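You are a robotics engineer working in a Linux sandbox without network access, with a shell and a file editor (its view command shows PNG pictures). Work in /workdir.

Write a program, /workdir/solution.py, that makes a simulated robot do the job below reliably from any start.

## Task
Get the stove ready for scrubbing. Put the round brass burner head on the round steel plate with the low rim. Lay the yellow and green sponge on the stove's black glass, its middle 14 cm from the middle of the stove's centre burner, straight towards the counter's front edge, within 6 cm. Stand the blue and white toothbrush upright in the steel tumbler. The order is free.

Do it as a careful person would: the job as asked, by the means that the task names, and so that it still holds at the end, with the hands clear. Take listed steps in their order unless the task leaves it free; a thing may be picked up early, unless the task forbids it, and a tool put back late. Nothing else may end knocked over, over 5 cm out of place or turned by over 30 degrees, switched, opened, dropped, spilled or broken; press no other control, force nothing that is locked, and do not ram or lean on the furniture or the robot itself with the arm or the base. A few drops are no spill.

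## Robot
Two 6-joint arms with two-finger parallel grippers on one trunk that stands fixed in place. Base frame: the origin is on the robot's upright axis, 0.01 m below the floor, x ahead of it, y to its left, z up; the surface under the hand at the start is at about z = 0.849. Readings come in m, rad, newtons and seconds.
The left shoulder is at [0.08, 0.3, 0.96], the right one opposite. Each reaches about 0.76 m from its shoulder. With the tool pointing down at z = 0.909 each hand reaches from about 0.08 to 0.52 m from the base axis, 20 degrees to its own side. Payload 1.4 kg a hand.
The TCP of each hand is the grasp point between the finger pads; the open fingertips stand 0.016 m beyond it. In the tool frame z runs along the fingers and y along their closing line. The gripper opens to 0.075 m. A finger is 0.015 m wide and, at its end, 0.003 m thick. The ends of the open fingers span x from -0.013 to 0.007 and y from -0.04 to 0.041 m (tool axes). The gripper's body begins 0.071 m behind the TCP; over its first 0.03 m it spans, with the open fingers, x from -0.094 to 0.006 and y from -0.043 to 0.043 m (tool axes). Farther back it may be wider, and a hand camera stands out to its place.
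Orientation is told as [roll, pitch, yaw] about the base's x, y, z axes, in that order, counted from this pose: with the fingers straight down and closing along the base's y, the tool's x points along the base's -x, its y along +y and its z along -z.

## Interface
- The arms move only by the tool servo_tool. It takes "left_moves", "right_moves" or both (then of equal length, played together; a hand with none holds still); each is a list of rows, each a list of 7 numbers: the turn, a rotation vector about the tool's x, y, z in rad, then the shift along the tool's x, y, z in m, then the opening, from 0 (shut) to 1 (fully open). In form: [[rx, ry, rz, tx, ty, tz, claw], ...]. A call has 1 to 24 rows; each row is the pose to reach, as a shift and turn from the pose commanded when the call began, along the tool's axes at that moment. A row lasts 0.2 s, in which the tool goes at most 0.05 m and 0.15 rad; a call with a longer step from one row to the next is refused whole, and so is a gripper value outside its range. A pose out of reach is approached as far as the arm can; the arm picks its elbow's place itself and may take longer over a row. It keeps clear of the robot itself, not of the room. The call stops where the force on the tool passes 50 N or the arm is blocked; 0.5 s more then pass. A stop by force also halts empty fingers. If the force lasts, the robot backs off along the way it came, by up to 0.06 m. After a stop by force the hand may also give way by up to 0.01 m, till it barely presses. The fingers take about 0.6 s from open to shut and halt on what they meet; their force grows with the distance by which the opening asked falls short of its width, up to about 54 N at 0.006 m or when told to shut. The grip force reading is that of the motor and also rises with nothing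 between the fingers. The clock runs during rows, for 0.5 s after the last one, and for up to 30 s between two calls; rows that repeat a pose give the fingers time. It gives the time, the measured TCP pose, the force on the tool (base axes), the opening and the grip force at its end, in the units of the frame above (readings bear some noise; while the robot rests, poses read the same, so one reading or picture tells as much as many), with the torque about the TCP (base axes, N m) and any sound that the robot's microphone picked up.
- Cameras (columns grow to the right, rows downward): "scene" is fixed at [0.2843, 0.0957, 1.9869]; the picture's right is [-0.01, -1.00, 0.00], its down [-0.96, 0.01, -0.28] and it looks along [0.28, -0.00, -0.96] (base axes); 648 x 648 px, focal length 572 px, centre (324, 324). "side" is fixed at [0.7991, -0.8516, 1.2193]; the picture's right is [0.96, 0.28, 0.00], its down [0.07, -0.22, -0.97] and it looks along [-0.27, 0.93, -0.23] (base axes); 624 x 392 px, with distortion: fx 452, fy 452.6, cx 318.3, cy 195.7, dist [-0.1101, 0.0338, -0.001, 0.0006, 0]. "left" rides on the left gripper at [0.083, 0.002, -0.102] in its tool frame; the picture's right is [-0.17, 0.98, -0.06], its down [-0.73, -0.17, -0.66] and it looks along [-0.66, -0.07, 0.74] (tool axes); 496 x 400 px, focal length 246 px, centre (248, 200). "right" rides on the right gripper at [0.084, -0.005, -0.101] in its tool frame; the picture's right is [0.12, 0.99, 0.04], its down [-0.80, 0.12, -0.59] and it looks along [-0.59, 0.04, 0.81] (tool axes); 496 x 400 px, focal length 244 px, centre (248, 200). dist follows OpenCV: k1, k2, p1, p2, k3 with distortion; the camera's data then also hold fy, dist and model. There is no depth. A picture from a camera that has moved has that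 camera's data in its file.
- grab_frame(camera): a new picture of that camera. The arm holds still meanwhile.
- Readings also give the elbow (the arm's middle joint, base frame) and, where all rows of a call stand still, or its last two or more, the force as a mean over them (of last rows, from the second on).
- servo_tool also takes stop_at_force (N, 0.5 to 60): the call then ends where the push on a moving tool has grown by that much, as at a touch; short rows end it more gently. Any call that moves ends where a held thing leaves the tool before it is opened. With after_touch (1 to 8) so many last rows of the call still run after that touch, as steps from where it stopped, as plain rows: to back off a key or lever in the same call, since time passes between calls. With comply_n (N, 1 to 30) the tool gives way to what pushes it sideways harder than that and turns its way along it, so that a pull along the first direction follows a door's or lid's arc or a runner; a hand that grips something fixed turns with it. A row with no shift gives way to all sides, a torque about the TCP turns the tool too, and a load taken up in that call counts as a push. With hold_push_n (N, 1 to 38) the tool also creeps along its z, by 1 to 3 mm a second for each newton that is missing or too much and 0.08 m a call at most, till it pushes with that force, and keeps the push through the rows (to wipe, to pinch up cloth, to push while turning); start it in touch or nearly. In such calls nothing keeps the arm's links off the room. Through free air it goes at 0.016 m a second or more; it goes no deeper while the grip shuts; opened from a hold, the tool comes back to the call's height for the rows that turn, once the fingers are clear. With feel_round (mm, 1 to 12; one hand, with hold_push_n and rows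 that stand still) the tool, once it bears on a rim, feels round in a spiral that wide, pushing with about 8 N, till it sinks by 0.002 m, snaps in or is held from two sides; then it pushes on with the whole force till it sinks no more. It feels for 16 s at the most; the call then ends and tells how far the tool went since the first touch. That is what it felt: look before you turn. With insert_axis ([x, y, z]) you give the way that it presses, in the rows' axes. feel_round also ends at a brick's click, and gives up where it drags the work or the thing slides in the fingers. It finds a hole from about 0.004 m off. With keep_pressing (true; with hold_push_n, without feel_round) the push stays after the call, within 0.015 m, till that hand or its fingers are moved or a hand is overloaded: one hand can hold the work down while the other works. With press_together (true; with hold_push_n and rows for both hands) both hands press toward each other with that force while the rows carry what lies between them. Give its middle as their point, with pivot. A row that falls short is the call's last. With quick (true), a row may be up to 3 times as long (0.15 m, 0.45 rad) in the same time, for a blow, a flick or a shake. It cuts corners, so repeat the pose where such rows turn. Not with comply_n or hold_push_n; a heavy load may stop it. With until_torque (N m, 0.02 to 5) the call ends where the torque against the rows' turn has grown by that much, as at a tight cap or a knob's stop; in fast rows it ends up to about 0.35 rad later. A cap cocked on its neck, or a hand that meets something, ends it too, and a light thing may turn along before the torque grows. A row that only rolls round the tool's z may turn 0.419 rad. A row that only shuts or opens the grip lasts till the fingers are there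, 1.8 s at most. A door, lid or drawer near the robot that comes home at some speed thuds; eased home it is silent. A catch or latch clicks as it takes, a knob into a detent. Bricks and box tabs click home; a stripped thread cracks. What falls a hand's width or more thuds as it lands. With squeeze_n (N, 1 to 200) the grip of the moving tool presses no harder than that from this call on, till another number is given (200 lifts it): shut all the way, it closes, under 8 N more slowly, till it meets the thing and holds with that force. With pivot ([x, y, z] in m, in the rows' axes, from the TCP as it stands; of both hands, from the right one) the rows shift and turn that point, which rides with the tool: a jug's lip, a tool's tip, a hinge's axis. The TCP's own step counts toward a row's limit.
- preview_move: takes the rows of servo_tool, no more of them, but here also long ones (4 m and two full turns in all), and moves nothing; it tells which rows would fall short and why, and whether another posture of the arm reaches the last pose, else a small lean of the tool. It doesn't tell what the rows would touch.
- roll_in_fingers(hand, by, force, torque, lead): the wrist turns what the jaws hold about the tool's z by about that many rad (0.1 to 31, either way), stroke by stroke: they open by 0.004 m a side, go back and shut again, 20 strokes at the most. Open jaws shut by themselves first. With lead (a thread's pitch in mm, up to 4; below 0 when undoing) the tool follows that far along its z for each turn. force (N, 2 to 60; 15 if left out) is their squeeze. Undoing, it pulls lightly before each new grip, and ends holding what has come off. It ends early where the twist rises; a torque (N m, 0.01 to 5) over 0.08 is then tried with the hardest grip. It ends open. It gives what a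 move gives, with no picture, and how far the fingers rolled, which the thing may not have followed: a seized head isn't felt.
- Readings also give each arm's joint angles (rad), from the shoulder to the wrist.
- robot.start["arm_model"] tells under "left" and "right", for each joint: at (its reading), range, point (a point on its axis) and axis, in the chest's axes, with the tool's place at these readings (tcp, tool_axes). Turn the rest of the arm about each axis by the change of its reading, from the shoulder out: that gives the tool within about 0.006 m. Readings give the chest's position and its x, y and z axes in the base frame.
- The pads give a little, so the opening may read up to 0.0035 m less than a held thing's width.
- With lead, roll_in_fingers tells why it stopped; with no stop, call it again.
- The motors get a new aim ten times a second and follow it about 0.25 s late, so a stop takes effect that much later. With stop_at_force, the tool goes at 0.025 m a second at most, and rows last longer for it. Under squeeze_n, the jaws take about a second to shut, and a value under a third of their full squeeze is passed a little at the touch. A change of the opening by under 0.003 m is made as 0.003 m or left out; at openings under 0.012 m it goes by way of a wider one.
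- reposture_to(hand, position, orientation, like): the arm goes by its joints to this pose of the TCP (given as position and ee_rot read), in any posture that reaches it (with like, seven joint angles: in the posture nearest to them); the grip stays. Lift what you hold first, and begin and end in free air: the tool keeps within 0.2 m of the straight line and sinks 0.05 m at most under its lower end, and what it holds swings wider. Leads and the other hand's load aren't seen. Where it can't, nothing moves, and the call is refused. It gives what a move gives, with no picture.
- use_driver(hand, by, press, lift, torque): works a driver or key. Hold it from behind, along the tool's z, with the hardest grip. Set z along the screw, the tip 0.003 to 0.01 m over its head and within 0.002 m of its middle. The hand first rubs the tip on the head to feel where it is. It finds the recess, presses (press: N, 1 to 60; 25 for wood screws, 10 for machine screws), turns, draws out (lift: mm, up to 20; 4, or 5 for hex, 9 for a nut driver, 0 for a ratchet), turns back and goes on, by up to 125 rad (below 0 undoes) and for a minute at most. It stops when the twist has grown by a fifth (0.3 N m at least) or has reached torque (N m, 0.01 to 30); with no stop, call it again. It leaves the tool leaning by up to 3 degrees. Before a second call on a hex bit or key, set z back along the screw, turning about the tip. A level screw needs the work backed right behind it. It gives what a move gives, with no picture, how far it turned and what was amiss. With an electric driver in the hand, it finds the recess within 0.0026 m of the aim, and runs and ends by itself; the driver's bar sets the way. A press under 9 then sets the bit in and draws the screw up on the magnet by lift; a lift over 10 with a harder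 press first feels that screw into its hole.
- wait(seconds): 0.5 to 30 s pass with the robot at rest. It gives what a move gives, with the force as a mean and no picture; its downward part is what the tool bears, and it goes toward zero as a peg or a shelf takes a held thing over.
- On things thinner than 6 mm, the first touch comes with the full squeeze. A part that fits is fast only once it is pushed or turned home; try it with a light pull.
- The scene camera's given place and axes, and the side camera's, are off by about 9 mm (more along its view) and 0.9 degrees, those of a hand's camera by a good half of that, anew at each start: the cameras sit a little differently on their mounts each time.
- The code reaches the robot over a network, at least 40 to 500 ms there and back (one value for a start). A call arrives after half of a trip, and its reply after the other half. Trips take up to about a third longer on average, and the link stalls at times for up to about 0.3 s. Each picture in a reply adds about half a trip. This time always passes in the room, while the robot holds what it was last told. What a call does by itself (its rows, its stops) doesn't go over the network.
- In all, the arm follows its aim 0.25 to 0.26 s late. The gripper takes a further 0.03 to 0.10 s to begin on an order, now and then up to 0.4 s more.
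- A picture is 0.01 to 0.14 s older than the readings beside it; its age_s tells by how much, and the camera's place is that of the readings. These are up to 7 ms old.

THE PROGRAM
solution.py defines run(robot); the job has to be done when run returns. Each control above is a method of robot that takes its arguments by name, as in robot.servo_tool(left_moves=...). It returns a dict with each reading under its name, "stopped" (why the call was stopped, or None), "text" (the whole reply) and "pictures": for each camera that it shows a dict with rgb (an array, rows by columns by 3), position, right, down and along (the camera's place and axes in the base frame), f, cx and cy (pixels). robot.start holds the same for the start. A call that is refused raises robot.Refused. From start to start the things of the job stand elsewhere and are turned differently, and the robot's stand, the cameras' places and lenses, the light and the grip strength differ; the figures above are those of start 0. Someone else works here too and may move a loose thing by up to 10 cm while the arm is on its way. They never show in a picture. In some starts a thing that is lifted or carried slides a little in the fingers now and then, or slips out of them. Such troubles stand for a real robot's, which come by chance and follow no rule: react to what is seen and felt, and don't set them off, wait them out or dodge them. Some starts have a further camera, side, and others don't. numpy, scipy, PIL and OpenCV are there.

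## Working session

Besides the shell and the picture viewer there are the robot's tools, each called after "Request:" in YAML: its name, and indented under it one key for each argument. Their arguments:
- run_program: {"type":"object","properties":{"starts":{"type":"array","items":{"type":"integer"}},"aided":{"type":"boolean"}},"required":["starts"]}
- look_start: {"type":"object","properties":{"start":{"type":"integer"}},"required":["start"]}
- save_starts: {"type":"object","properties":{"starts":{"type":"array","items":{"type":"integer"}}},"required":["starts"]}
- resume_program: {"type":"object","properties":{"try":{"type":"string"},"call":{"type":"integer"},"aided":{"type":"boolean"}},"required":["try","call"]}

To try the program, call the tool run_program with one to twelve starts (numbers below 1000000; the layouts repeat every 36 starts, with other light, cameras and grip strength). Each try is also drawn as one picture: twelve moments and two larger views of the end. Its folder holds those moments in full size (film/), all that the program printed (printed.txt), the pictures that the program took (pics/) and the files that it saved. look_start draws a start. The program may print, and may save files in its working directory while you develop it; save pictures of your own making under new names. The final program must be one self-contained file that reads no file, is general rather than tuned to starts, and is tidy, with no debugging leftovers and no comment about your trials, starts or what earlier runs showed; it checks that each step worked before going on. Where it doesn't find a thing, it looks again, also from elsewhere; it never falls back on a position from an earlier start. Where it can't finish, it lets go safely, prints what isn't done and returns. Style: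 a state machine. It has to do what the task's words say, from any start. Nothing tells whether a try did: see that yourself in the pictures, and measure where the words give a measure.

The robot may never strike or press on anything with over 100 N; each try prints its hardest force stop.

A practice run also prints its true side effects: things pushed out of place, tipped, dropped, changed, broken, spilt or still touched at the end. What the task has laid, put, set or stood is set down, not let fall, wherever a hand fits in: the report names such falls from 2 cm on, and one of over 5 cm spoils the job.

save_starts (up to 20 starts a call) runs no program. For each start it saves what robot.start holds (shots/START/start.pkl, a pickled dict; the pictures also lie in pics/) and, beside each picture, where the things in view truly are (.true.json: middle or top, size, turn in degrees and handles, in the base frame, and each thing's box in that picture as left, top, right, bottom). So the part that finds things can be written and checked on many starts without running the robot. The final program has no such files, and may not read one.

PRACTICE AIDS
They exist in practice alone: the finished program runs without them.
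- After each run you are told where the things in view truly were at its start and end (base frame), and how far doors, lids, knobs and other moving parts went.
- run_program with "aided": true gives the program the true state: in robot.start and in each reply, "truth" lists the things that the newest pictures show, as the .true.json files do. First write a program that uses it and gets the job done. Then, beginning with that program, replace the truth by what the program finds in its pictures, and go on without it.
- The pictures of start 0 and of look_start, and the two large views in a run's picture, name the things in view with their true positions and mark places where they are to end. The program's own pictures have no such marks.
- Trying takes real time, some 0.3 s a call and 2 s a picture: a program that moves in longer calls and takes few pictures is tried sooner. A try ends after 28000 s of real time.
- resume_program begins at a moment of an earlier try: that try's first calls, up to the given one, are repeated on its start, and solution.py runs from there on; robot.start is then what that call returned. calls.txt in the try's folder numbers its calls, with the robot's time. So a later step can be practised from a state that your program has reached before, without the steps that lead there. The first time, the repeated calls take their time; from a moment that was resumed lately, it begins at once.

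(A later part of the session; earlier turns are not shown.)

```bash
cd /workdir/dev && cat src/60_job.py
```

```text
# The job

class Job:
    """The state machine. Each state is a method that returns the next state; a Setback leads to recover."""

    TRIES, SETBACKS, STEPS = 28, 10, 700

    def __init__(self, robot):
        self.robot = robot
        self.arms = [Arm(robot, "left"), Arm(robot, "right")]
        self.kitchen = Kitchen(self.arms)
        self.thing = self.plan = self.arm = self.grip = self.taken_at = self.target = None
        self.tries, self.drags, self.setbacks, self.impasses = Counter(), Counter(), Counter(), Counter()
        self.plans_in_a_row = 0

    def run(self):
        state = self.raise_hands
        for _ in range(self.STEPS):
            try:
                state = state()
            except (Setback, self.robot.Refused) as setback:
                print("Setback:", setback)
                self.setbacks[self.thing] += 1
                self.impasses[self.thing] += isinstance(setback, Impasse)
                state = self.recover if self.setbacks[self.thing] < self.SETBACKS + 4 else None
            if state is None:
                break
        self.let_go()
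        self.report()

    # States

    def raise_hands(self):
        """Both hands go straight up, leaning no more than the wrists need."""
        for arm in self.arms:
            heading, start, waypoints = arm.posture[0], arm.pose, []
            leaned = turn(2, heading) @ turn(1, -np.arange(0, 1.3, 0.02)) @ turn(2, -heading) @ shift(-origin(start)) @ start
            for height in np.linspace(start[2, 3], max(start[2, 3], COUNTER_HEIGHT + 0.22), 7)[1:]:
                postures = arm.kinematics.posture(shift([*origin(start)[:2], height]) @ leaned)
                waypoints.append(postures[np.argmax((postures[:, 3] < 1.45) & (postures[:, 2] > 0.6))])
            arm.follow(waypoints)
            arm.command_known = False
            arm.restate_command()
        return self.map_room

    def map_room(self):
        for swing in (0.0, 0.0, 0.6, 1.2):
            if swing:
                for arm in self.arms:
                    arm.follow([arm.kinematics.posture(self.rest_pose(arm, swing))])
            if self.find_fixtures(self.scene()):
                return self.survey
        print("The stove or the counter's edge is not to be seen.")
        return None

    def survey(self):
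        """With the arms out of the way, finds everything anew from above."""
        for arm in self.arms:
            self.park(arm)
            arm.kinematics = arm.kinematics_with(arm.offsets)
        picture = self.scene()
        for each in (*self.kitchen.vessels, *self.kitchen.things):
            each.find(picture)
        self.plans_in_a_row = 0
        return self.decide

    def decide(self):
        """Takes up the first thing that isn't done. After every second impasse a thing waits for the others."""
        waiting = [thing for thing in self.kitchen.things
                   if not thing.done() and self.tries[thing] < self.TRIES and self.setbacks[thing] < self.SETBACKS]
        if not waiting:
            return None
        self.thing = min(waiting, key=lambda thing: self.impasses[thing] // 2)
        if self.missing():
            return self.search
        return self.tip_over if self.thing is self.kitchen.sponge and self.thing.on_its_side() else self.choose

    def search(self):
        """Looks again for what is missing: from above, then by hand where it was last and along the counter."""
        kitchen, thing = self.kitchen, self.thing
        self.find_missing(self.scene())
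        spots = carry(kitchen.edge, np.array([[x, y, 0.0] for y in np.arange(-0.8, 0.5, 0.16) for x in (0.12, 0.32)]))
        spots = [origin(kitchen.resting(shift(spot))) for spot in spots]
        views = [(arm, spot) for arm in self.arms for spot in spots if apart(spot, arm.kinematics.base) < 0.7]
        if thing.last_place is not None:
            views.insert(0, (self.nearest_arm(thing.last_place), thing.last_place))
        for arm, spot in views:
            if not self.missing():
                return self.decide
            self.take_arm(arm)
            pose = kitchen.viewpoint(arm, spot, pointing(arm.heading_to(spot), 0.1), 0.3)
            if pose is not None:
                self.go(arm, pose)
                self.find_missing(arm.look())
        if self.missing():
            self.setbacks[thing] += 2
            self.impasses[thing] += 1
            raise Impasse(f"the {thing.name} or its place is not to be found")
        return self.decide

    def tip_over(self):
        """Pushes the sponge, which has come to stand on its side, flat with the shut fingers."""
        arm = self.nearest_arm(origin(self.thing.pose))
        if arm is not self.arm:
            self.take_arm(arm)
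            return self.survey
        self.tries[self.thing] += 4
        start, end = self.kitchen.tipping_stroke(arm)
        arm.set_claw(0.0)
        self.go(arm, self.kitchen.raised(arm, start, 0.04))
        arm.follow(arm.kinematics.posture(np.array([start, end])), 0.3)
        self.rise(arm, 0.04, 0.4)
        return self.survey

    def drag(self):
        """With a fingertip on its top, draws the thing out of a place where no grip fits well."""
        arm, thing, kitchen = self.arm, self.thing, self.kitchen
        self.drags[thing] += 1
        for looks_left in (2, 1, 0):
            way = kitchen.drag_way(arm, thing)
            opening, pose = kitchen.fingertip_on(arm, thing, way)
            arm.set_claw(opening)
            self.go(arm, kitchen.raised(arm, pose, 0.02))
            arm.settle(kitchen.raised(arm, pose, 0.02), 0.004)
            if looks_left:
                thing.aim(arm.look())
        arm.touch_down(pose, kitchen.way_up(arm, pose), Descent(early=0.01, beyond=0.006, firmness=0.007, push=0.007))
        arm.bear_down(thing.press)
        self.slide(arm, way, 0.15)
        arm.bear_down(0.0)
        self.rise(arm, 0.04, 0.4)
        return self.survey

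    def choose(self):
        """Plans with which arm and grip the thing is taken, and whether it needs a stopover."""
        self.tries[self.thing] += 1
        self.plans_in_a_row += 1
        if self.tries[self.thing] > self.TRIES:
            return self.decide
        self.thing.last_place = origin(self.thing.pose)
        self.plan = self.kitchen.plan(self.thing, self.arm, 0.5 * self.tries[self.thing])
        arm = self.plan.arm if self.plan else self.nearest_arm(origin(self.thing.pose), 0.005)
        if arm is not self.arm:
            self.take_arm(arm)
            return self.survey
        if self.drags[self.thing] < (3 if self.plan is None else self.plan.cost > self.thing.hard_cost):
            return self.drag
        if self.plan is None:
            raise Impasse(f"no grip brings the {self.thing.name} to its place")
        return self.approach

    def approach(self):
        """Takes a close look; if things aren't where they were thought to be, the plan is made again."""
        arm, thing = self.arm, self.thing
        believed, middle = thing.facing(arm), carry(thing.pose, thing.model).mean(0)
        arm.set_claw(FULL_OPENING)
        self.sight_tumbler()
        views = [(believed @ self.plan.approach, 0.19), (pointing(arm.heading_to(middle), 0.1), 0.24)]
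        for tool, distance in views if self.plan.approach[2, 2] < -0.85 or self.kitchen.on_stove(middle) else views[::-1]:
            if thing.aim(self.view(middle, tool, distance)):
                self.anchor(origin(believed))
                change = inverse(believed) @ thing.facing(arm)
                changed = max(np.linalg.norm(origin(change)) / 0.014, np.linalg.norm(rotation_of(change)) / 0.12) > self.tolerance()
                return self.choose if self.vessels_moved() or changed or self.plan_outdated() else self.align
        thing.empty_places.append(middle)
        raise Impasse(f"the {thing.name} is not where it was seen")

    def align(self):
        """Hovers over the thing until the picture shows it squarely under the fingers."""
        arm, thing = self.arm, self.thing
        arm.set_claw(thing.opening(self.plan.approach))
        for _ in range(6):
            believed = self.hover()
            if np.abs(arm.kinematics.posture(believed) - arm.posture).max() > 0.08:
                self.go(arm, believed, thing)
            arm.settle(believed, thing.across)
            if not thing.aim(arm.look()):
                raise self.failure(f"the {thing.name} is gone from under the hand")
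            if np.linalg.norm(origin(believed) - origin(self.hover())) > 0.018 * self.tolerance() or self.plan_outdated():
                return self.choose
            miss = inverse(arm.pose) @ self.hover()
            if abs(miss[1, 3]) < 1.5 * thing.across and np.linalg.norm(origin(miss)) < 0.007 and np.linalg.norm(rotation_of(miss)) < 0.06:
                return self.grasp
        raise self.failure(f"the hand doesn't come to rest over the {thing.name}")

    def grasp(self):
        arm, thing = self.arm, self.thing
        wanted = thing.facing(arm) @ self.plan.approach
        opening = arm.claw
        lifting = abs(wanted[2, 1]) * (opening - np.mean(thing.widths)) / 2
        descent = thing.descent._replace(push=thing.descent.push + lifting)
        if arm.touch_down(wanted, self.kitchen.way_up(arm, wanted), descent) > 0.009:
            raise self.failure(f"the fingers don't get down beside the {thing.name}")
        self.taken_at = arm.pose
        with contextlib.suppress(Setback):
            arm.shut(thing.squeeze)
        if not (arm.command_known and thing.widths[0] < arm.opening < thing.widths[1]):
            arm.set_claw(min(opening, arm.opening + 0.02))
            raise self.failure(f"the fingers missed the {thing.name}")
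        off = inverse(wanted) @ shift(UP * (wanted[2, 3] - arm.pose[2, 3])) @ arm.pose
        self.grip = self.plan.grip @ motion(rotation_of(off) * [0, 1, 0], origin(off) * [1, 0, 1])
        arm.load = thing.weight
        self.rise(arm, thing.rise, 0.3)
        self.check_hold()
        return self.transport

    def transport(self):
        """Carries the thing over its place, and on if that has been moved meanwhile."""
        arm, thing = self.arm, self.thing
        if self.inserting():
            self.sight_tumbler()
        self.go(arm, self.over_target(), thing)
        self.check_hold()
        if self.inserting() and self.setbacks[thing] < 4 and thing.shifted(arm.look(), arm.pose, self.grip):
            self.plan = self.plan._replace(stopover=self.taken_at)
            raise Setback("the toothbrush has shifted in the fingers")
        if self.vessels_moved():
            self.tries[thing] += 1
            if self.tries[thing] <= self.TRIES + 2:
                return self.transport
        return self.set_down

    def set_down(self):
        arm, thing = self.arm, self.thing
        inserting = self.inserting()
        arm.settle(self.over_target(), 0.003)
        descent = Descent(early=0.016, beyond=0.016, firmness=0.002 if inserting else 0.0055)
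        if arm.touch_down(self.target, self.kitchen.way_up(arm, self.target), descent) > 0.03:
            raise Setback(f"the {thing.name} meets something on its way down")
        if inserting and thing.handle_shows(arm.look(), arm.pose @ inverse(self.grip)):
            self.rise(arm, thing.lift, 0.5)
            raise Setback("the toothbrush has gone down beside the tumbler")
        laid = arm.pose @ inverse(self.grip)
        thing.pose, thing.last_place = None if inserting else laid, origin(laid)
        self.grip, arm.load = None, 0.0
        arm.set_claw(thing.claw, rows=3)
        if inserting:
            self.back_away(arm)
        else:
            self.rise(arm, thing.rise + 0.015, 0.4)
        return self.survey

    def recover(self):
        """Gets the hand into free air. A thing that it still holds goes on to its place, or at last back."""
        if self.kitchen.stove is None:
            return self.raise_hands
        arm = self.arm
        if self.grip is not None:
            arm.play([arm.command] * 6)
            if arm.opening < EMPTY_OPENING:
                self.thing.pose, self.thing.last_place = None, origin(self.kitchen.resting(arm.pose))
                self.grip, arm.load = None, 0.0
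        if arm is not None:
            arm.load = max(arm.load, 0.0)
            with contextlib.suppress(Setback):
                self.rise(arm, 0.04, 0.5)
        for each in self.arms:
            each.restate_command()
        if self.grip is None:
            return self.survey
        self.vessels_moved()
        self.kitchen.tumbler.sighted = False
        if self.setbacks[self.thing] % 3 == 0 or self.setbacks[self.thing] >= self.SETBACKS:
            self.plan = self.plan._replace(stopover=self.taken_at)
        return self.transport

    def let_go(self):
        """Sets down what is still held, right where it is, and takes the hands away."""
        try:
            if self.grip is not None:
                self.arm.touch_down(self.arm.pose, UP, Descent(0.0, self.arm.pose[2, 3] - self.kitchen.counter, 0.006))
                self.grip, self.arm.load = None, 0.0
                self.arm.set_claw(self.thing.claw, rows=3)
                self.rise(self.arm, 0.05, 0.4)
            for arm in self.arms if self.kitchen.stove is not None else []:
                self.park(arm)
        except (Setback, self.robot.Refused) as setback:
            print("The hands are not clear:", setback)

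    def failure(self, reason):
        """A setback that speaks against the planned grip."""
        self.thing.failed_plans.append(self.plan)
        return Setback(reason)

    def report(self):
        for thing in self.kitchen.things:
            print(f"The {thing.name} is {'' if thing.done() else 'NOT '}{thing.place}.")

    # Seeing

    def scene(self):
        shot = self.robot.grab_frame(camera="scene")["pictures"]["scene"]
        picture = Picture(shot, camera_pose(shot) @ (self.arm or self.arms[0]).scene_fix)
        for arm in self.arms:
            arm.hide_in(picture)
        return picture

    def find_fixtures(self, picture):
        stove = find_stove(picture, self.kitchen.counter)
        edge = None if stove is None else find_counter_edge(picture, stove)
        if edge is not None:
            self.kitchen.stove, self.kitchen.edge = stove, edge
        return edge is not None

    def missing(self):
        return [each for each in (self.thing.vessel, self.thing) if each is not None and not each.seen()]

    def find_missing(self, picture):
        for each in self.missing():
            each.find(picture)

    def vessels_moved(self):
        picture = self.scene()
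        return any([vessel.follow(picture) for vessel in self.kitchen.vessels])

    def view(self, point, tool, distance):
        pose = self.kitchen.viewpoint(self.arm, point, tool, distance)
        if pose is None:
            raise Setback(f"the {self.arm.hand} hand can't get a view")
        self.go(self.arm, pose)
        return self.arm.look()

    def anchor(self, place):
        """Far out over the stove the arm's readings err the most: a thing that has not moved there corrects them."""
        offset = origin(self.thing.pose) - place
        if self.kitchen.on_stove(place) and 0.008 < np.linalg.norm(offset) < 0.03:
            pose = self.thing.spot(self.scene())
            if pose is None or apart(origin(pose), place) < 0.006:
                self.arm.kinematics = Kinematics(self.arm.kinematics.base - 0.8 * offset)
                self.thing.pose = shift(-0.8 * offset) @ self.thing.pose

    def sight_tumbler(self):
        tumbler = self.kitchen.tumbler
        if self.thing.vessel is not tumbler or tumbler.sighted:
            return
        for swing, distance in ((0.0, 0.22), (0.5, 0.27)):
            tool = pointing(self.arm.heading_to(tumbler.place) + swing, 0.2)
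            if tumbler.sight(self.view(tumbler.place + UP * tumbler.rim, tool, distance)):
                return
        tumbler.empty_places.append(tumbler.place)
        raise Setback("the tumbler is not where it was seen")

    def check_hold(self):
        if self.arm.opening < EMPTY_OPENING:
            raise Setback(f"the {self.thing.name} slipped out")

    def take_arm(self, arm):
        """From here on this arm works, and places count as it reads them."""
        if arm is self.arm:
            return
        for each in self.arms:
            self.park(each)
        before, self.arm = self.arm, arm
        scene = self.scene()
        if not arm.calibrated:
            try:
                self.calibrate(arm, scene)
            except Setback:
                self.arm = before
                raise
        self.kitchen.counter = arm.counter
        self.find_fixtures(scene)

    def calibrate(self, arm, scene):
        """Finds the arm's joint offsets, its camera's mount and the counter's height, and ties the scene picture in."""
        kitchen = self.kitchen
        arm.set_claw(FULL_OPENING)
        inward = heading_of(kitchen.edge[:3, 0])
        for swing, tilt in ((0.0, 1.0), (0.3, 0.9), (-0.3, 1.1)):
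            self.go(arm, shift(arm.kinematics.base + level(inward + swing) * 0.4 + UP * 0.16) @ pointing(inward + swing, tilt))
            picture = arm.look()
            tips = find_fingertips(picture, picture.project(FINGERTIPS, arm.mount))
            if tips is not None:
                break
        pictures, readings = [], []
        for pose in self.calibration_poses(arm):
            self.go(arm, pose)
            pictures.append(arm.look())
            readings.append(arm.reading)
        matches = speckle_matches(pictures, kitchen.counter, kitchen.bare)
        if tips is None or len(matches) < 5:
            raise Setback(f"the {arm.hand} camera shows too little to be calibrated")
        readings = np.array(readings)

        def misfits(p):
            mount = arm.told_mount @ motion(p[6:9], p[9:12])
            cameras = arm.kinematics_with(p[:6]).pose(readings + p[:6]) @ mount
            rows = [(picture.project(picture.on_plane(a, COUNTER_HEIGHT + p[12], cameras[i]), cameras[j]) - b) / 4 for i, j, a, b in matches]
            rows += [(picture.project(FINGERTIPS, mount) - tips) / 1.7] * len(matches)
            return np.concatenate([row.ravel() for row in rows])

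        fit = robust_fit(misfits, [0.01] * 3 + [0.04] * 3 + [0.007] * 3 + [0.004, 0.004, 0.008, 0.02])
        arm.offsets, arm.mount, arm.calibrated = fit[:6], arm.told_mount @ motion(fit[6:9], fit[9:12]), True
        arm.kinematics, arm.counter = arm.kinematics_with(arm.offsets), COUNTER_HEIGHT + fit[12]
        for picture, reading in zip(pictures, readings):
            picture.pose = arm.kinematics.pose(reading + arm.offsets) @ arm.mount
        ties = speckle_ties(scene, pictures, arm.counter, kitchen.bare)
        if ties:
            points, pixels = map(np.array, zip(*ties))
            fit = robust_fit(lambda p: (scene.project(points, scene.pose @ motion(p[:3], p[3:])) - pixels).ravel() / 4, [0.012] * 3 + [0.008, 0.008, 0.015])
            arm.scene_fix = motion(fit[:3], fit[3:])
            scene.pose = scene.pose @ arm.scene_fix

    def calibration_poses(self, arm):
        """Shifted, rolled and tilted views of the widest bare part of the counter in easy reach."""
        kitchen, best = self.kitchen, (-np.inf, [])
        out, side, up, swing, tilt = np.array([[0.05, 0.0, 0.19, 0.0, 0.5], [0.0, 0.05, 0.16, 0.0, 0.2], [0.0, 0.02, 0.14, -0.7, 0.1], [0.0, 0.0, 0.11, 0.0, 0.05],
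                                               [0.0, -0.02, 0.14, 0.7, 0.1], [0.0, -0.05, 0.16, 0.0, 0.2], [-0.04, 0.0, 0.17, 0.0, 0.15]]).T
        for reach, heading in itertools.product((0.34, 0.38, 0.42, 0.45), heading_of(kitchen.edge[:3, 0]) + np.arange(-0.9, 1.0, 0.15)):
            spot = standing([*(arm.kinematics.base + level(heading) * reach)[:2], kitchen.counter], heading)
            poses = spot @ shift(np.c_[out, side, up]) @ pointing(swing, tilt)
            poses = poses[np.isfinite(kitchen.strain(arm, poses, FULL_OPENING, wanted=0.06))]
            seen = carry(spot, np.array([[x, y, 0.0] for x in np.linspace(-0.05, 0.15, 9) for y in np.linspace(-0.15, 0.15, 9)]))
            score = kitchen.bare(seen).mean() + 0.15 * len(poses) - 0.3 * apart(origin(spot), origin(kitchen.stove))
            best = max(best, (score, poses), key=lambda each: each[0])
        return best[1]

    # Moving

    def nearest_arm(self, point, favour=0.1):
        return min(self.arms, key=lambda arm: apart(arm.kinematics.base, point) - favour * (arm is self.arm))

    def go(self, arm, pose, thing=None):
        grip = self.grip if arm is self.arm else None
        arm.follow(self.kitchen.path(arm, pose, thing if grip is None else self.thing, grip), 1.0 if grip is None else 0.7)

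    def slide(self, arm, way, pace):
        """Straight along the way, drawing back as far as the reach demands."""
        back = np.outer(np.arange(0, 0.08, 0.004), -level(arm.posture[0]))
        waypoints = []
        for share in (0.25, 0.5, 0.75, 1.0):
            poses = shift(back + way * share) @ arm.pose
            waypoints += list(arm.kinematics.posture(poses[arm.leeway(poses).min(1) > 0.01][:1]))
        if waypoints:
            arm.follow(waypoints, pace)

    def rise(self, arm, height, pace):
        self.slide(arm, UP * height, pace)

    def back_away(self, arm):
        self.slide(arm, -0.1 * arm.pose[:3, 2] + UP * 0.02, 0.5)

    def rest_pose(self, arm, swing):
        heading = swing * np.sign(arm.kinematics.base[1])
        return shift(arm.kinematics.base + level(heading) * 0.27 + UP * 0.1) @ pointing(heading, 0.3)

    def park(self, arm):
        """Folds the arm and swings it to its own side until it is off the counter."""
        poses = [self.rest_pose(arm, swing) for swing in np.arange(-0.2, 1.5, 0.1)]
        pose = min(poses, key=lambda each: max(local(self.kitchen.edge, origin(each))[0], -0.18))
        if np.linalg.norm(origin(pose) - origin(arm.pose)) > 0.04:
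            self.go(arm, pose)

    def plan_outdated(self):
        """Whether the planned grip has become much harder, now that the thing's place is better known."""
        pose = self.thing.facing(self.arm) @ self.plan.approach
        return self.kitchen.visit_strain(self.arm, self.thing, pose[None], self.thing.rise, self.thing.opening(self.plan.approach))[0] > self.plan.cost + 1

    def tolerance(self):
        """A thing that lies askew looks different from each side, so each new plan in a row is kept more firmly."""
        return max(1.0, self.plans_in_a_row - 1.0)

    def inserting(self):
        return self.thing is self.kitchen.brush and self.plan.stopover is None

    def hover(self):
        """The pose for the last aim: just above the grip, or as much higher as the camera needs to see the thing."""
        wanted = self.thing.facing(self.arm) @ self.plan.approach
        camera_height = (self.plan.approach @ self.arm.mount)[2, 3]
        return self.kitchen.raised(self.arm, wanted, max(self.thing.rise, 0.025 - camera_height))

    def over_target(self):
        """Chooses the tool's pose for setting the thing down; returns the pose above it."""
        if self.plan.stopover is not None:
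            self.target = self.plan.stopover
            return self.kitchen.raised(self.arm, self.target, self.thing.rise)
        cost, self.target = self.kitchen.best_target(self.arm, self.thing, self.grip)
        if np.isinf(cost):
            raise Setback(f"the place of the {self.thing.name} can't be reached with this grip")
        return self.kitchen.raised(self.arm, self.target, self.thing.lift)


def run(robot):
    Job(robot).run()
```

```bash
cd /workdir/dev && cat src/40_things.py
```

```text
# The things to move. A thing's pose is that of the middle of its underside; a grip is a pose of the tool in its axes.

class Vessel:
    """A round steel vessel on the counter. Its place is the middle of its foot."""

    def __init__(self, kitchen, radius, rim, floor, least_score):
        self.kitchen, self.radius, self.rim, self.floor, self.least_score = kitchen, radius, rim, floor, least_score
        self.place = self.place_from_above = None
        self.sighted = self.found = False
        self.empty_places = []

    def spot(self, picture, near=None, cell=0.002):
        """Its place in this picture, anywhere on the counter or near a point, or None. Where it was, less will do."""
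        view = TopView(picture, self.kitchen.counter + self.rim, near, 0.85 if near is None else self.radius + 0.14, cell)
        allowed = self.kitchen.beside_stove(view.points) & (near is None or apart(view.points, near) < 0.125)
        found, brass = [(self.least_score, None)], colour_mask(view.rgb, "brass", 0.3)
        for score, middle in bright_discs(view, self.radius, allowed)[:8]:
            stained = brass[apart(view.points, middle) < self.radius].mean() > 0.5
            on_plate = self is not self.kitchen.plate and self.kitchen.plate.seen() and self.kitchen.plate.holds(middle)
            expected = self.place is not None and apart(middle, self.place) < 0.015
            refuted = sum(apart(middle, each) < 0.02 for each in self.empty_places)
            if not (stained or on_plate):
                found.append((score + (-0.08 * refuted if refuted else 0.15 * expected), middle - UP * self.rim))
        return max(found, key=lambda each: each[0])[1]

    def find(self, picture):
        """A vessel that is not found still counts as an obstacle where it was."""
        place = self.spot(picture)
        self.found, self.sighted = place is not None, False
        if self.found:
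            self.place = self.place_from_above = place

    def seen(self):
        return self.found

    def sight(self, picture):
        """Refines the place from a picture taken close by; tells whether the vessel is in it."""
        place = self.spot(picture, self.place, 0.0012)
        self.sighted = place is not None
        self.place = place if self.sighted else self.place
        return self.sighted

    def follow(self, scene):
        """Tells whether the scene picture shows that the vessel has been moved, and takes its new place."""
        place = None if self.place is None else self.spot(scene, self.place_from_above)
        moved = place is not None and apart(place, self.place_from_above) > 0.003 + 0.14 * self.radius
        if moved:
            self.place, self.place_from_above, self.sighted = place, place, False
        return moved

    def holds(self, point, margin=0.0):
        return self.place is not None and apart(point, self.place) < self.radius - margin


class Thing:
    relayable = True
    shiny_disc = False
    vessel = None
    across, tips_above, weight = 0.002, 0.0, 0.0
    rise = lift = 0.04
    hard_cost, press = np.inf, 2.5

    def __init__(self, kitchen):
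        self.kitchen, self.pose, self.last_place = kitchen, None, None
        self.empty_places, self.failed_plans = [], []

    def mask(self, rgb):
        return colour_mask(rgb, self.colour)

    def rough_masks(self, view):
        """(doubt, mask) for the ways in which the thing can look from afar."""
        return [(0.0, colour_mask(view.rgb, self.colour))]

    def best_patch(self, picture):
        """Seeks the thing in the whole picture, on the counter and on the stove; returns a misfit and a pose."""
        kitchen, found, camera = self.kitchen, [(np.inf, None)], origin(picture.pose)
        for floor, allowed in ((0.0, kitchen.beside_stove), (GLASS, kitchen.on_stove)):
            view = TopView(picture, kitchen.counter + floor + self.patch_height)
            for doubt, mask in self.rough_masks(view):
                for misfit, pose in rate_patches(view, mask, self.patch_size, self.shiny_disc):
                    place = origin(pose)
                    if allowed(place) and apart(place, camera) < 2 * (camera - place)[2]:
                        expected = self.last_place is not None and apart(place, self.last_place) < 0.05
                        refuted = sum(apart(place, each) < 0.02 for each in self.empty_places)
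                        found.append((misfit + doubt - 0.2 * expected + 0.2 * refuted, kitchen.resting(pose)))
        return min(found, key=lambda each: each[0])

    def spot(self, picture):
        misfit, pose = self.best_patch(picture)
        return pose if misfit < 0.5 else None

    def find(self, picture):
        self.pose = self.spot(picture)

    def seen(self):
        return self.pose is not None

    def credit(self, picture):
        """By how much this picture may change x, y, z, the heading and the size, and the trust in its outline."""
        return [0.06, 0.06, 0.004, 0.6, 0.02], (1.0, 1.0)

    def aim(self, picture):
        """Refines the pose from a picture taken close by; tells whether the thing is in it."""
        for behind, swing in itertools.product((0.0, 0.15), self.swings):
            def placed(p):
                return shift(p[:3]) @ self.pose @ turn(2, swing + p[3]) @ np.diag([1 + p[4]] * 3 + [1])

            self.kitchen.hide_neighbours(picture, self, behind)
            pose, misfit = fit_outline(picture, self.mask(picture.rgb), self.model, placed, *self.credit(picture))
            if misfit < 2.5:
                self.pose = self.settled(standing(origin(pose), heading_of(pose[:3, 0])))
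                return True
        return False

    def settled(self, pose):
        """How the thing lies whose place and heading are those of this level pose."""
        return pose

    def propped(self):
        return False

    def facing(self, arm):
        return self.pose

    def opening(self, approach):
        """How wide the fingers must stand to straddle the thing."""
        along, across = np.abs(approach[..., 0, 1]), np.abs(approach[..., 1, 1])
        return np.minimum((self.claw + 0.015 * along) / across, FULL_OPENING)

    def grip(self, x, heading, tilt, skew=0.0, lean=0.0):
        """The tool with its pads on either side of the point x of the thing's long axis.

        The open fingers may stand skewed or leaned sideways: the thing turns square to them as they shut.
        """
        turned = turn(2, heading + skew) @ turn(0, lean) @ pointing(0.0, tilt)
        across, closing, along = (turned[..., :3, k] for k in range(3))
        sunk = np.maximum(-0.006 * across[..., 2], 0.009 * across[..., 2])
        tips = sunk + np.maximum(self.tips_above, np.abs(closing[..., 2]) * (self.opening(turned) / 2 + 0.002))
        depth = np.clip((self.grip_height - tips) / -along[..., 2], 0.003, 0.012)
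        place = np.stack(np.broadcast_arrays(x, 0.0, tips), -1) + along * [1, 1, 0] * depth[..., None]
        return shift(place) @ turned @ shift([0, 0, -FINGERTIPS[0, 2]])

    def laid(self, grip, spots, headings, pitches):
        """Poses of the tool that bring the thing down on the spots, with the tool turned to the headings and pitched."""
        turned = turn(2, headings) @ turn(1, -pitches) @ turn(2, np.pi / 2 - heading_of(grip[:3, 1]))
        corners = carry(turned, self.hull)
        offset = corners.mean(-2) * [1, 1, 0] + UP * corners[..., 2].min(-1)[:, None]
        return shift(spots - offset) @ turned @ grip


class BurnerHead(Thing):
    name, place = "burner head", "on the plate"
    colour, patch_size, patch_height = "brass", (0.069, 0.069), 0.012
    model = hull = np.vstack([circle(*ring) for ring in HEAD_PROFILE])
    balls = np.c_[circle(0.023, 0.012, 8), np.full(8, 0.012)]
    claw, squeeze, widths = FULL_OPENING, 45, (0.058, 0.073)
    relayable, shiny_disc, swings, across = False, True, [0.0], 0.0008
    rise, grip_height, weight = 0.03, 0.0105, 1.3
    hard_cost, press = 9.0, 5.0
    descent = Descent(early=0.009, beyond=0.012, firmness=0.008, push=0.006)

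    def __init__(self, kitchen):
        super().__init__(kitchen)
        self.vessel = kitchen.plate

    def rough_masks(self, view):
        masks = [colour_mask(view.rgb, "brass", saturation) for saturation in (0.22, 0.32, 0.13, 0.06)]
        in_glare = self.vessel.holds(view.points)
        alone = core(masks[0], circle(0.023 / view.cell)[:, :2])
        off_sponge = cv2.dilate(np.uint8(colour_mask(view.rgb, "green")), np.ones((13, 13))) == 0
        return [(0.0, masks[0]), (0.1, masks[1]), (0.1, alone), (0.1, masks[0] & off_sponge),
                (0.05, masks[2] & in_glare), (0.1, masks[3] & in_glare)]

    def credit(self, picture):
        return [0.06, 0.06, 0.01, 0.01, 0.015], (0.0, 1.0)

    def facing(self, arm):
        return standing(origin(self.pose), arm.heading_to(origin(self.pose)))

    def holds(self):
        """Fingers that lie flat slide on a little as they land, so they aim short."""
        short, heading, tilt = grid([0.0, 0.003], [0.0], np.radians(np.arange(0, 88, 3)))
        costs = (tilt - 0.35) ** 2 + np.select([short == 0, tilt > 1.1], [0.0, 0.8], np.inf)
        return (-short - 0.003 * (tilt > 0.75), heading, tilt), costs

    def slants(self):
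        skew, lean = grid([0.0, -0.3, 0.3, -0.7, 0.7, -1.4, 1.4], [0.0])
        return (skew, lean), 2 * np.abs(skew)

    def targets(self, arm, grip):
        plate = self.vessel.place
        offsets = np.vstack([np.zeros(3), circle(0.02, count=8), circle(0.04, count=8)])
        index, heading, pitch = grid(np.arange(len(offsets)), np.arange(-1.2, 1.3, 0.3), np.radians(np.arange(-32, 25, 4)))
        poses = self.laid(grip, plate + offsets[index] + UP * self.vessel.floor, arm.heading_to(plate) + heading, pitch)
        return poses, (pitch / 0.4) ** 2 + 0.5 * heading ** 2 + (np.linalg.norm(offsets[index], axis=1) / 0.04) ** 2

    def done(self):
        return self.seen() and self.vessel.holds(origin(self.pose), 0.036)


class SpongeSide(Thing):
    """The yellow layer of a sponge that stands on its side."""

    patch_size, patch_height = (SPONGE_LENGTH, 0.024), SPONGE_WIDTH

    def rough_masks(self, view):
        by_green = cv2.dilate(np.uint8(colour_mask(view.rgb, "green")), np.ones((45, 45))) > 0
        return [(0.1, colour_mask(view.rgb, "yellow", saturation, 110) & by_green) for saturation in (0.12, 0.25)]


class Sponge(Thing):
    name, place = "sponge", "on the glass before the centre burner"
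    colour, patch_size, patch_height = "green", (SPONGE_LENGTH, SPONGE_WIDTH), SPONGE_HEIGHT
    model = np.vstack([circle(radius, z, 12) + [x, y, 0] for x in (-0.039, 0.039) for y in (-0.024, 0.024)
                       for radius, z in ((0.003, 0.0), (0.006, 0.003), (0.006, SPONGE_HEIGHT - 0.002), (0.004, SPONGE_HEIGHT))])
    hull = np.array(list(itertools.product((-0.045, 0.045), (-0.03, 0.03), (0.0, SPONGE_HEIGHT))))
    balls = np.array([[x, y, 0.016, 0.017] for x in (-0.03, 0.0, 0.03) for y in (-0.015, 0.015)])
    claw, squeeze, widths = FULL_OPENING, 6, (0.038, 0.068)
    swings, across = [0.0, 1.0, -1.0], 0.0014
    tips_above, grip_height, hard_cost = 0.008, 0.02, 10.0
    descent = Descent(early=0.03, beyond=-0.002, firmness=0.005)

    def mask(self, rgb):
        layers = vivid_mask(rgb, "green", 0.35) | vivid_mask(rgb, "yellow", 0.6)
        return cv2.morphologyEx(layers.astype(np.uint8), cv2.MORPH_CLOSE, np.ones((7, 7))) > 0

    def credit(self, picture):
        """A view that skims the sponge's top tells little but how far to the side it lies."""
        if unit(local(self.pose, origin(picture.pose)) - UP * SPONGE_HEIGHT)[2] < 0.5:
            return [0.002, 0.002, 0.002, 0.008, 0.03], (0.1, 0.1)
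        return [0.06, 0.06, 0.004, 0.6, 0.02], (1.0, 0.3)

    def rough_masks(self, view):
        head = self.kitchen.head
        free = apart(view.points, origin(head.pose)) > 0.045 if head.seen() else True
        upside_down = [(0.25, colour_mask(view.rgb, "yellow", saturation, 110) & free) for saturation in (0.14, 0.3)]
        return [(0.0, colour_mask(view.rgb, "green")), (0.1, vivid_mask(view.rgb, "green", 0.5)), *upside_down]

    def best_patch(self, picture):
        side = SpongeSide(self.kitchen)
        side.last_place = self.last_place
        flat, (misfit, pose) = super().best_patch(picture), side.best_patch(picture)
        if misfit < flat[0]:
            return misfit, pose @ shift([0, SPONGE_HEIGHT / 2, SPONGE_WIDTH / 2]) @ turn(0, np.pi / 2)
        return flat

    def on_its_side(self):
        return self.pose[2, 2] < 0.5

    def holds(self):
        back, heading, tilt = grid([0.004, 0.014, 0.024], [0.0, np.pi], np.radians([0, 12, 22, 30, 36, 41, 45, 48, 54, 60]))
        return (-back * np.cos(heading), heading, tilt), 0.6 * (back / 0.024) ** 2

    def slants(self):
        skew, lean = grid([0.0, -0.12, 0.12, -0.24, 0.24], [0.0, -0.1, 0.1, -0.2, 0.2, -0.28, 0.28])
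        return (skew, lean), 40 * skew ** 2 + 40 * lean ** 2

    def targets(self, arm, grip):
        goal = self.kitchen.sponge_goal()
        short, heading, pitch = grid([0.02, 0.026, 0.032, 0.038], np.arange(-0.6, 0.7, 0.2), np.radians(np.arange(0, 29, 2)))
        poses = self.laid(grip, goal - np.outer(short, level(arm.heading_to(goal))), arm.heading_to(goal) + heading, pitch)
        free = (self.kitchen.distances(carry(poses @ inverse(grip), self.balls[:, :3]), self)[1] > 0.017).all(-1)
        return poses, np.where(free, 1.5 * (pitch / 0.4) ** 2 + heading ** 2 + ((short - 0.018) / 0.014) ** 2, np.inf)

    def done(self):
        return self.seen() and not self.on_its_side() and apart(origin(self.pose), self.kitchen.sponge_goal()) < 0.052


class Toothbrush(Thing):
    name, place = "toothbrush", "upright in the tumbler"
    colour, patch_size, patch_height = "blue", (0.068, 0.015), BRUSH_AXIS
    model = np.vstack([circle(radius, x, 16)[:, ::-1] * [1, 1, 0.7] + UP * BRUSH_AXIS for x, radius in BLUE_PROFILE])
    balls = np.array([[x, 0.0, 0.008, 0.008] for x in np.linspace(-0.088, 0.088, 11)])
    claw, squeeze, widths = 0.03, 7, (EMPTY_OPENING, 0.02)
    swings = [0.0, 1.0, -1.0]
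    rise, lift, grip_height = 0.03, 0.12, BRUSH_AXIS
    descent = Descent(early=0.009, beyond=0.012, firmness=0.008, push=0.003)

    def __init__(self, kitchen):
        super().__init__(kitchen)
        self.vessel, self.evidence, self.upright = kitchen.tumbler, 0.0, False

    def mask(self, rgb):
        return vivid_mask(rgb, "blue", 0.3)

    def find(self, picture):
        """The brush lies somewhere, or else it stands upright if its blue handle shows in the tumbler's mouth."""
        tumbler, inside = self.vessel, 0.0
        if tumbler.seen():
            view = TopView(picture, self.kitchen.counter + tumbler.rim, tumbler.place, tumbler.radius, 0.001)
            inside = (colour_mask(view.rgb, "blue", 0.15, 25) & view.valid & tumbler.holds(view.points, 0.003)).sum()
            picture.hide(tumbler.place + circle(tumbler.radius + 0.004, tumbler.rim))
        self.pose, self.evidence = self.spot(picture), 0.0
        self.upright = self.pose is None and inside > 25
        if self.pose is not None:
            self.pose = self.pose @ shift([-BLUE_MIDDLE, 0, 0])
            self.orient(picture, 0.5)

    def seen(self):
        return self.upright or self.pose is not None

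    def settled(self, pose):
        """Across the plate's rim the brush is propped up, its longer end down."""
        plate, flat = self.kitchen.plate, self.kitchen.resting(pose)
        along = np.linspace(-0.082, 0.082, 42)
        inside = np.broadcast_to(plate.holds(carry(pose, np.outer(along, [1, 0, 0]))), along.shape)
        crossings = along[1:][inside[1:] != inside[:-1]]
        if len(crossings) == 0:
            return flat if self.propped() else pose
        if len(crossings) == 2:
            return shift(UP * plate.rim) @ flat
        end = -np.sign(crossings[0]) * BRUSH_LENGTH / 2
        return flat @ shift([end, 0, 0]) @ turn(1, plate.rim / (end - crossings[0])) @ shift([-end, 0, 0])

    def propped(self):
        return self.pose[2, 2] < 0.999 or self.pose[2, 3] > self.kitchen.resting(self.pose)[2, 3] + 0.02

    def shifted(self, picture, tool, grip):
        """Whether the picture shows that the brush has swung or slid a good way between the pads."""
        def placed(p):
            return tool @ shift(p[:3]) @ turn(1, p[3]) @ inverse(grip)

        pose, misfit = fit_outline(picture, self.mask(picture.rgb), self.model, placed, [0.006, 0.002, 0.004, 0.15])
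        change = inverse(tool) @ pose @ grip if misfit < 2.5 else np.eye(4)
        return abs(rotation_of(change)[1]) > 0.24 or abs(change[0, 3]) > 0.012

    def handle_shows(self, picture, pose):
        """Whether the blue handle of the brush in this pose is in plain view."""
        x, y = np.meshgrid(np.linspace(-0.065, -0.02, 16), np.linspace(-0.015, 0.015, 11))
        rgb, valid = picture.sample(carry(pose, np.stack([x, y, np.full_like(x, BRUSH_AXIS)], -1)))
        return (colour_mask(rgb, "blue", 0.3) & valid).any(0).mean() > 0.4

    def orient(self, picture, weight):
        self.evidence += weight * bristle_evidence(picture, self.pose)
        if self.evidence >= 0:
            return False
        self.evidence *= -1
        self.pose = self.pose @ standing([2 * BLUE_MIDDLE, 0, 0], np.pi)
        return True

    def aim(self, picture):
        return super().aim(picture) and (not self.orient(picture, 1.0) or super().aim(picture))

    def holds(self):
        x, heading, tilt = grid([0.015, -0.015, 0.035, -0.055], [0.0, np.pi], np.radians([-16, -8, 0, 10, 20, 30, 38, 45]))
        return (x, heading, tilt), 2 * tilt ** 2 + 30 * np.abs(x - 0.015)

    def slants(self):
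        skew, lean = grid([0.0, -0.2, 0.2, -0.45, 0.45, -0.7, 0.7, -0.95, 0.95], [0.0, -0.08, 0.08, -0.16, 0.16, -0.28, 0.28])
        return (skew, lean), 6 * skew ** 2 + 160 * lean ** 2

    def targets(self, arm, grip):
        tumbler = self.vessel
        heading, lean = grid(np.arange(-1.5, 1.6, 0.25), np.radians([6, 11]))
        foot = standing(tumbler.place + UP * tumbler.floor, arm.heading_to(tumbler.place) + heading)
        foot = foot @ shift(np.outer(0.025 - tumbler.rim * np.tan(lean), [1, 0, 0]))
        poses = foot @ turn(1, lean - np.pi / 2) @ shift([BRUSH_LENGTH / 2, 0, -BRUSH_AXIS]) @ grip
        return poses, heading ** 2 + ((lean - 0.1) / 0.1) ** 2

    def done(self):
        return self.upright
```

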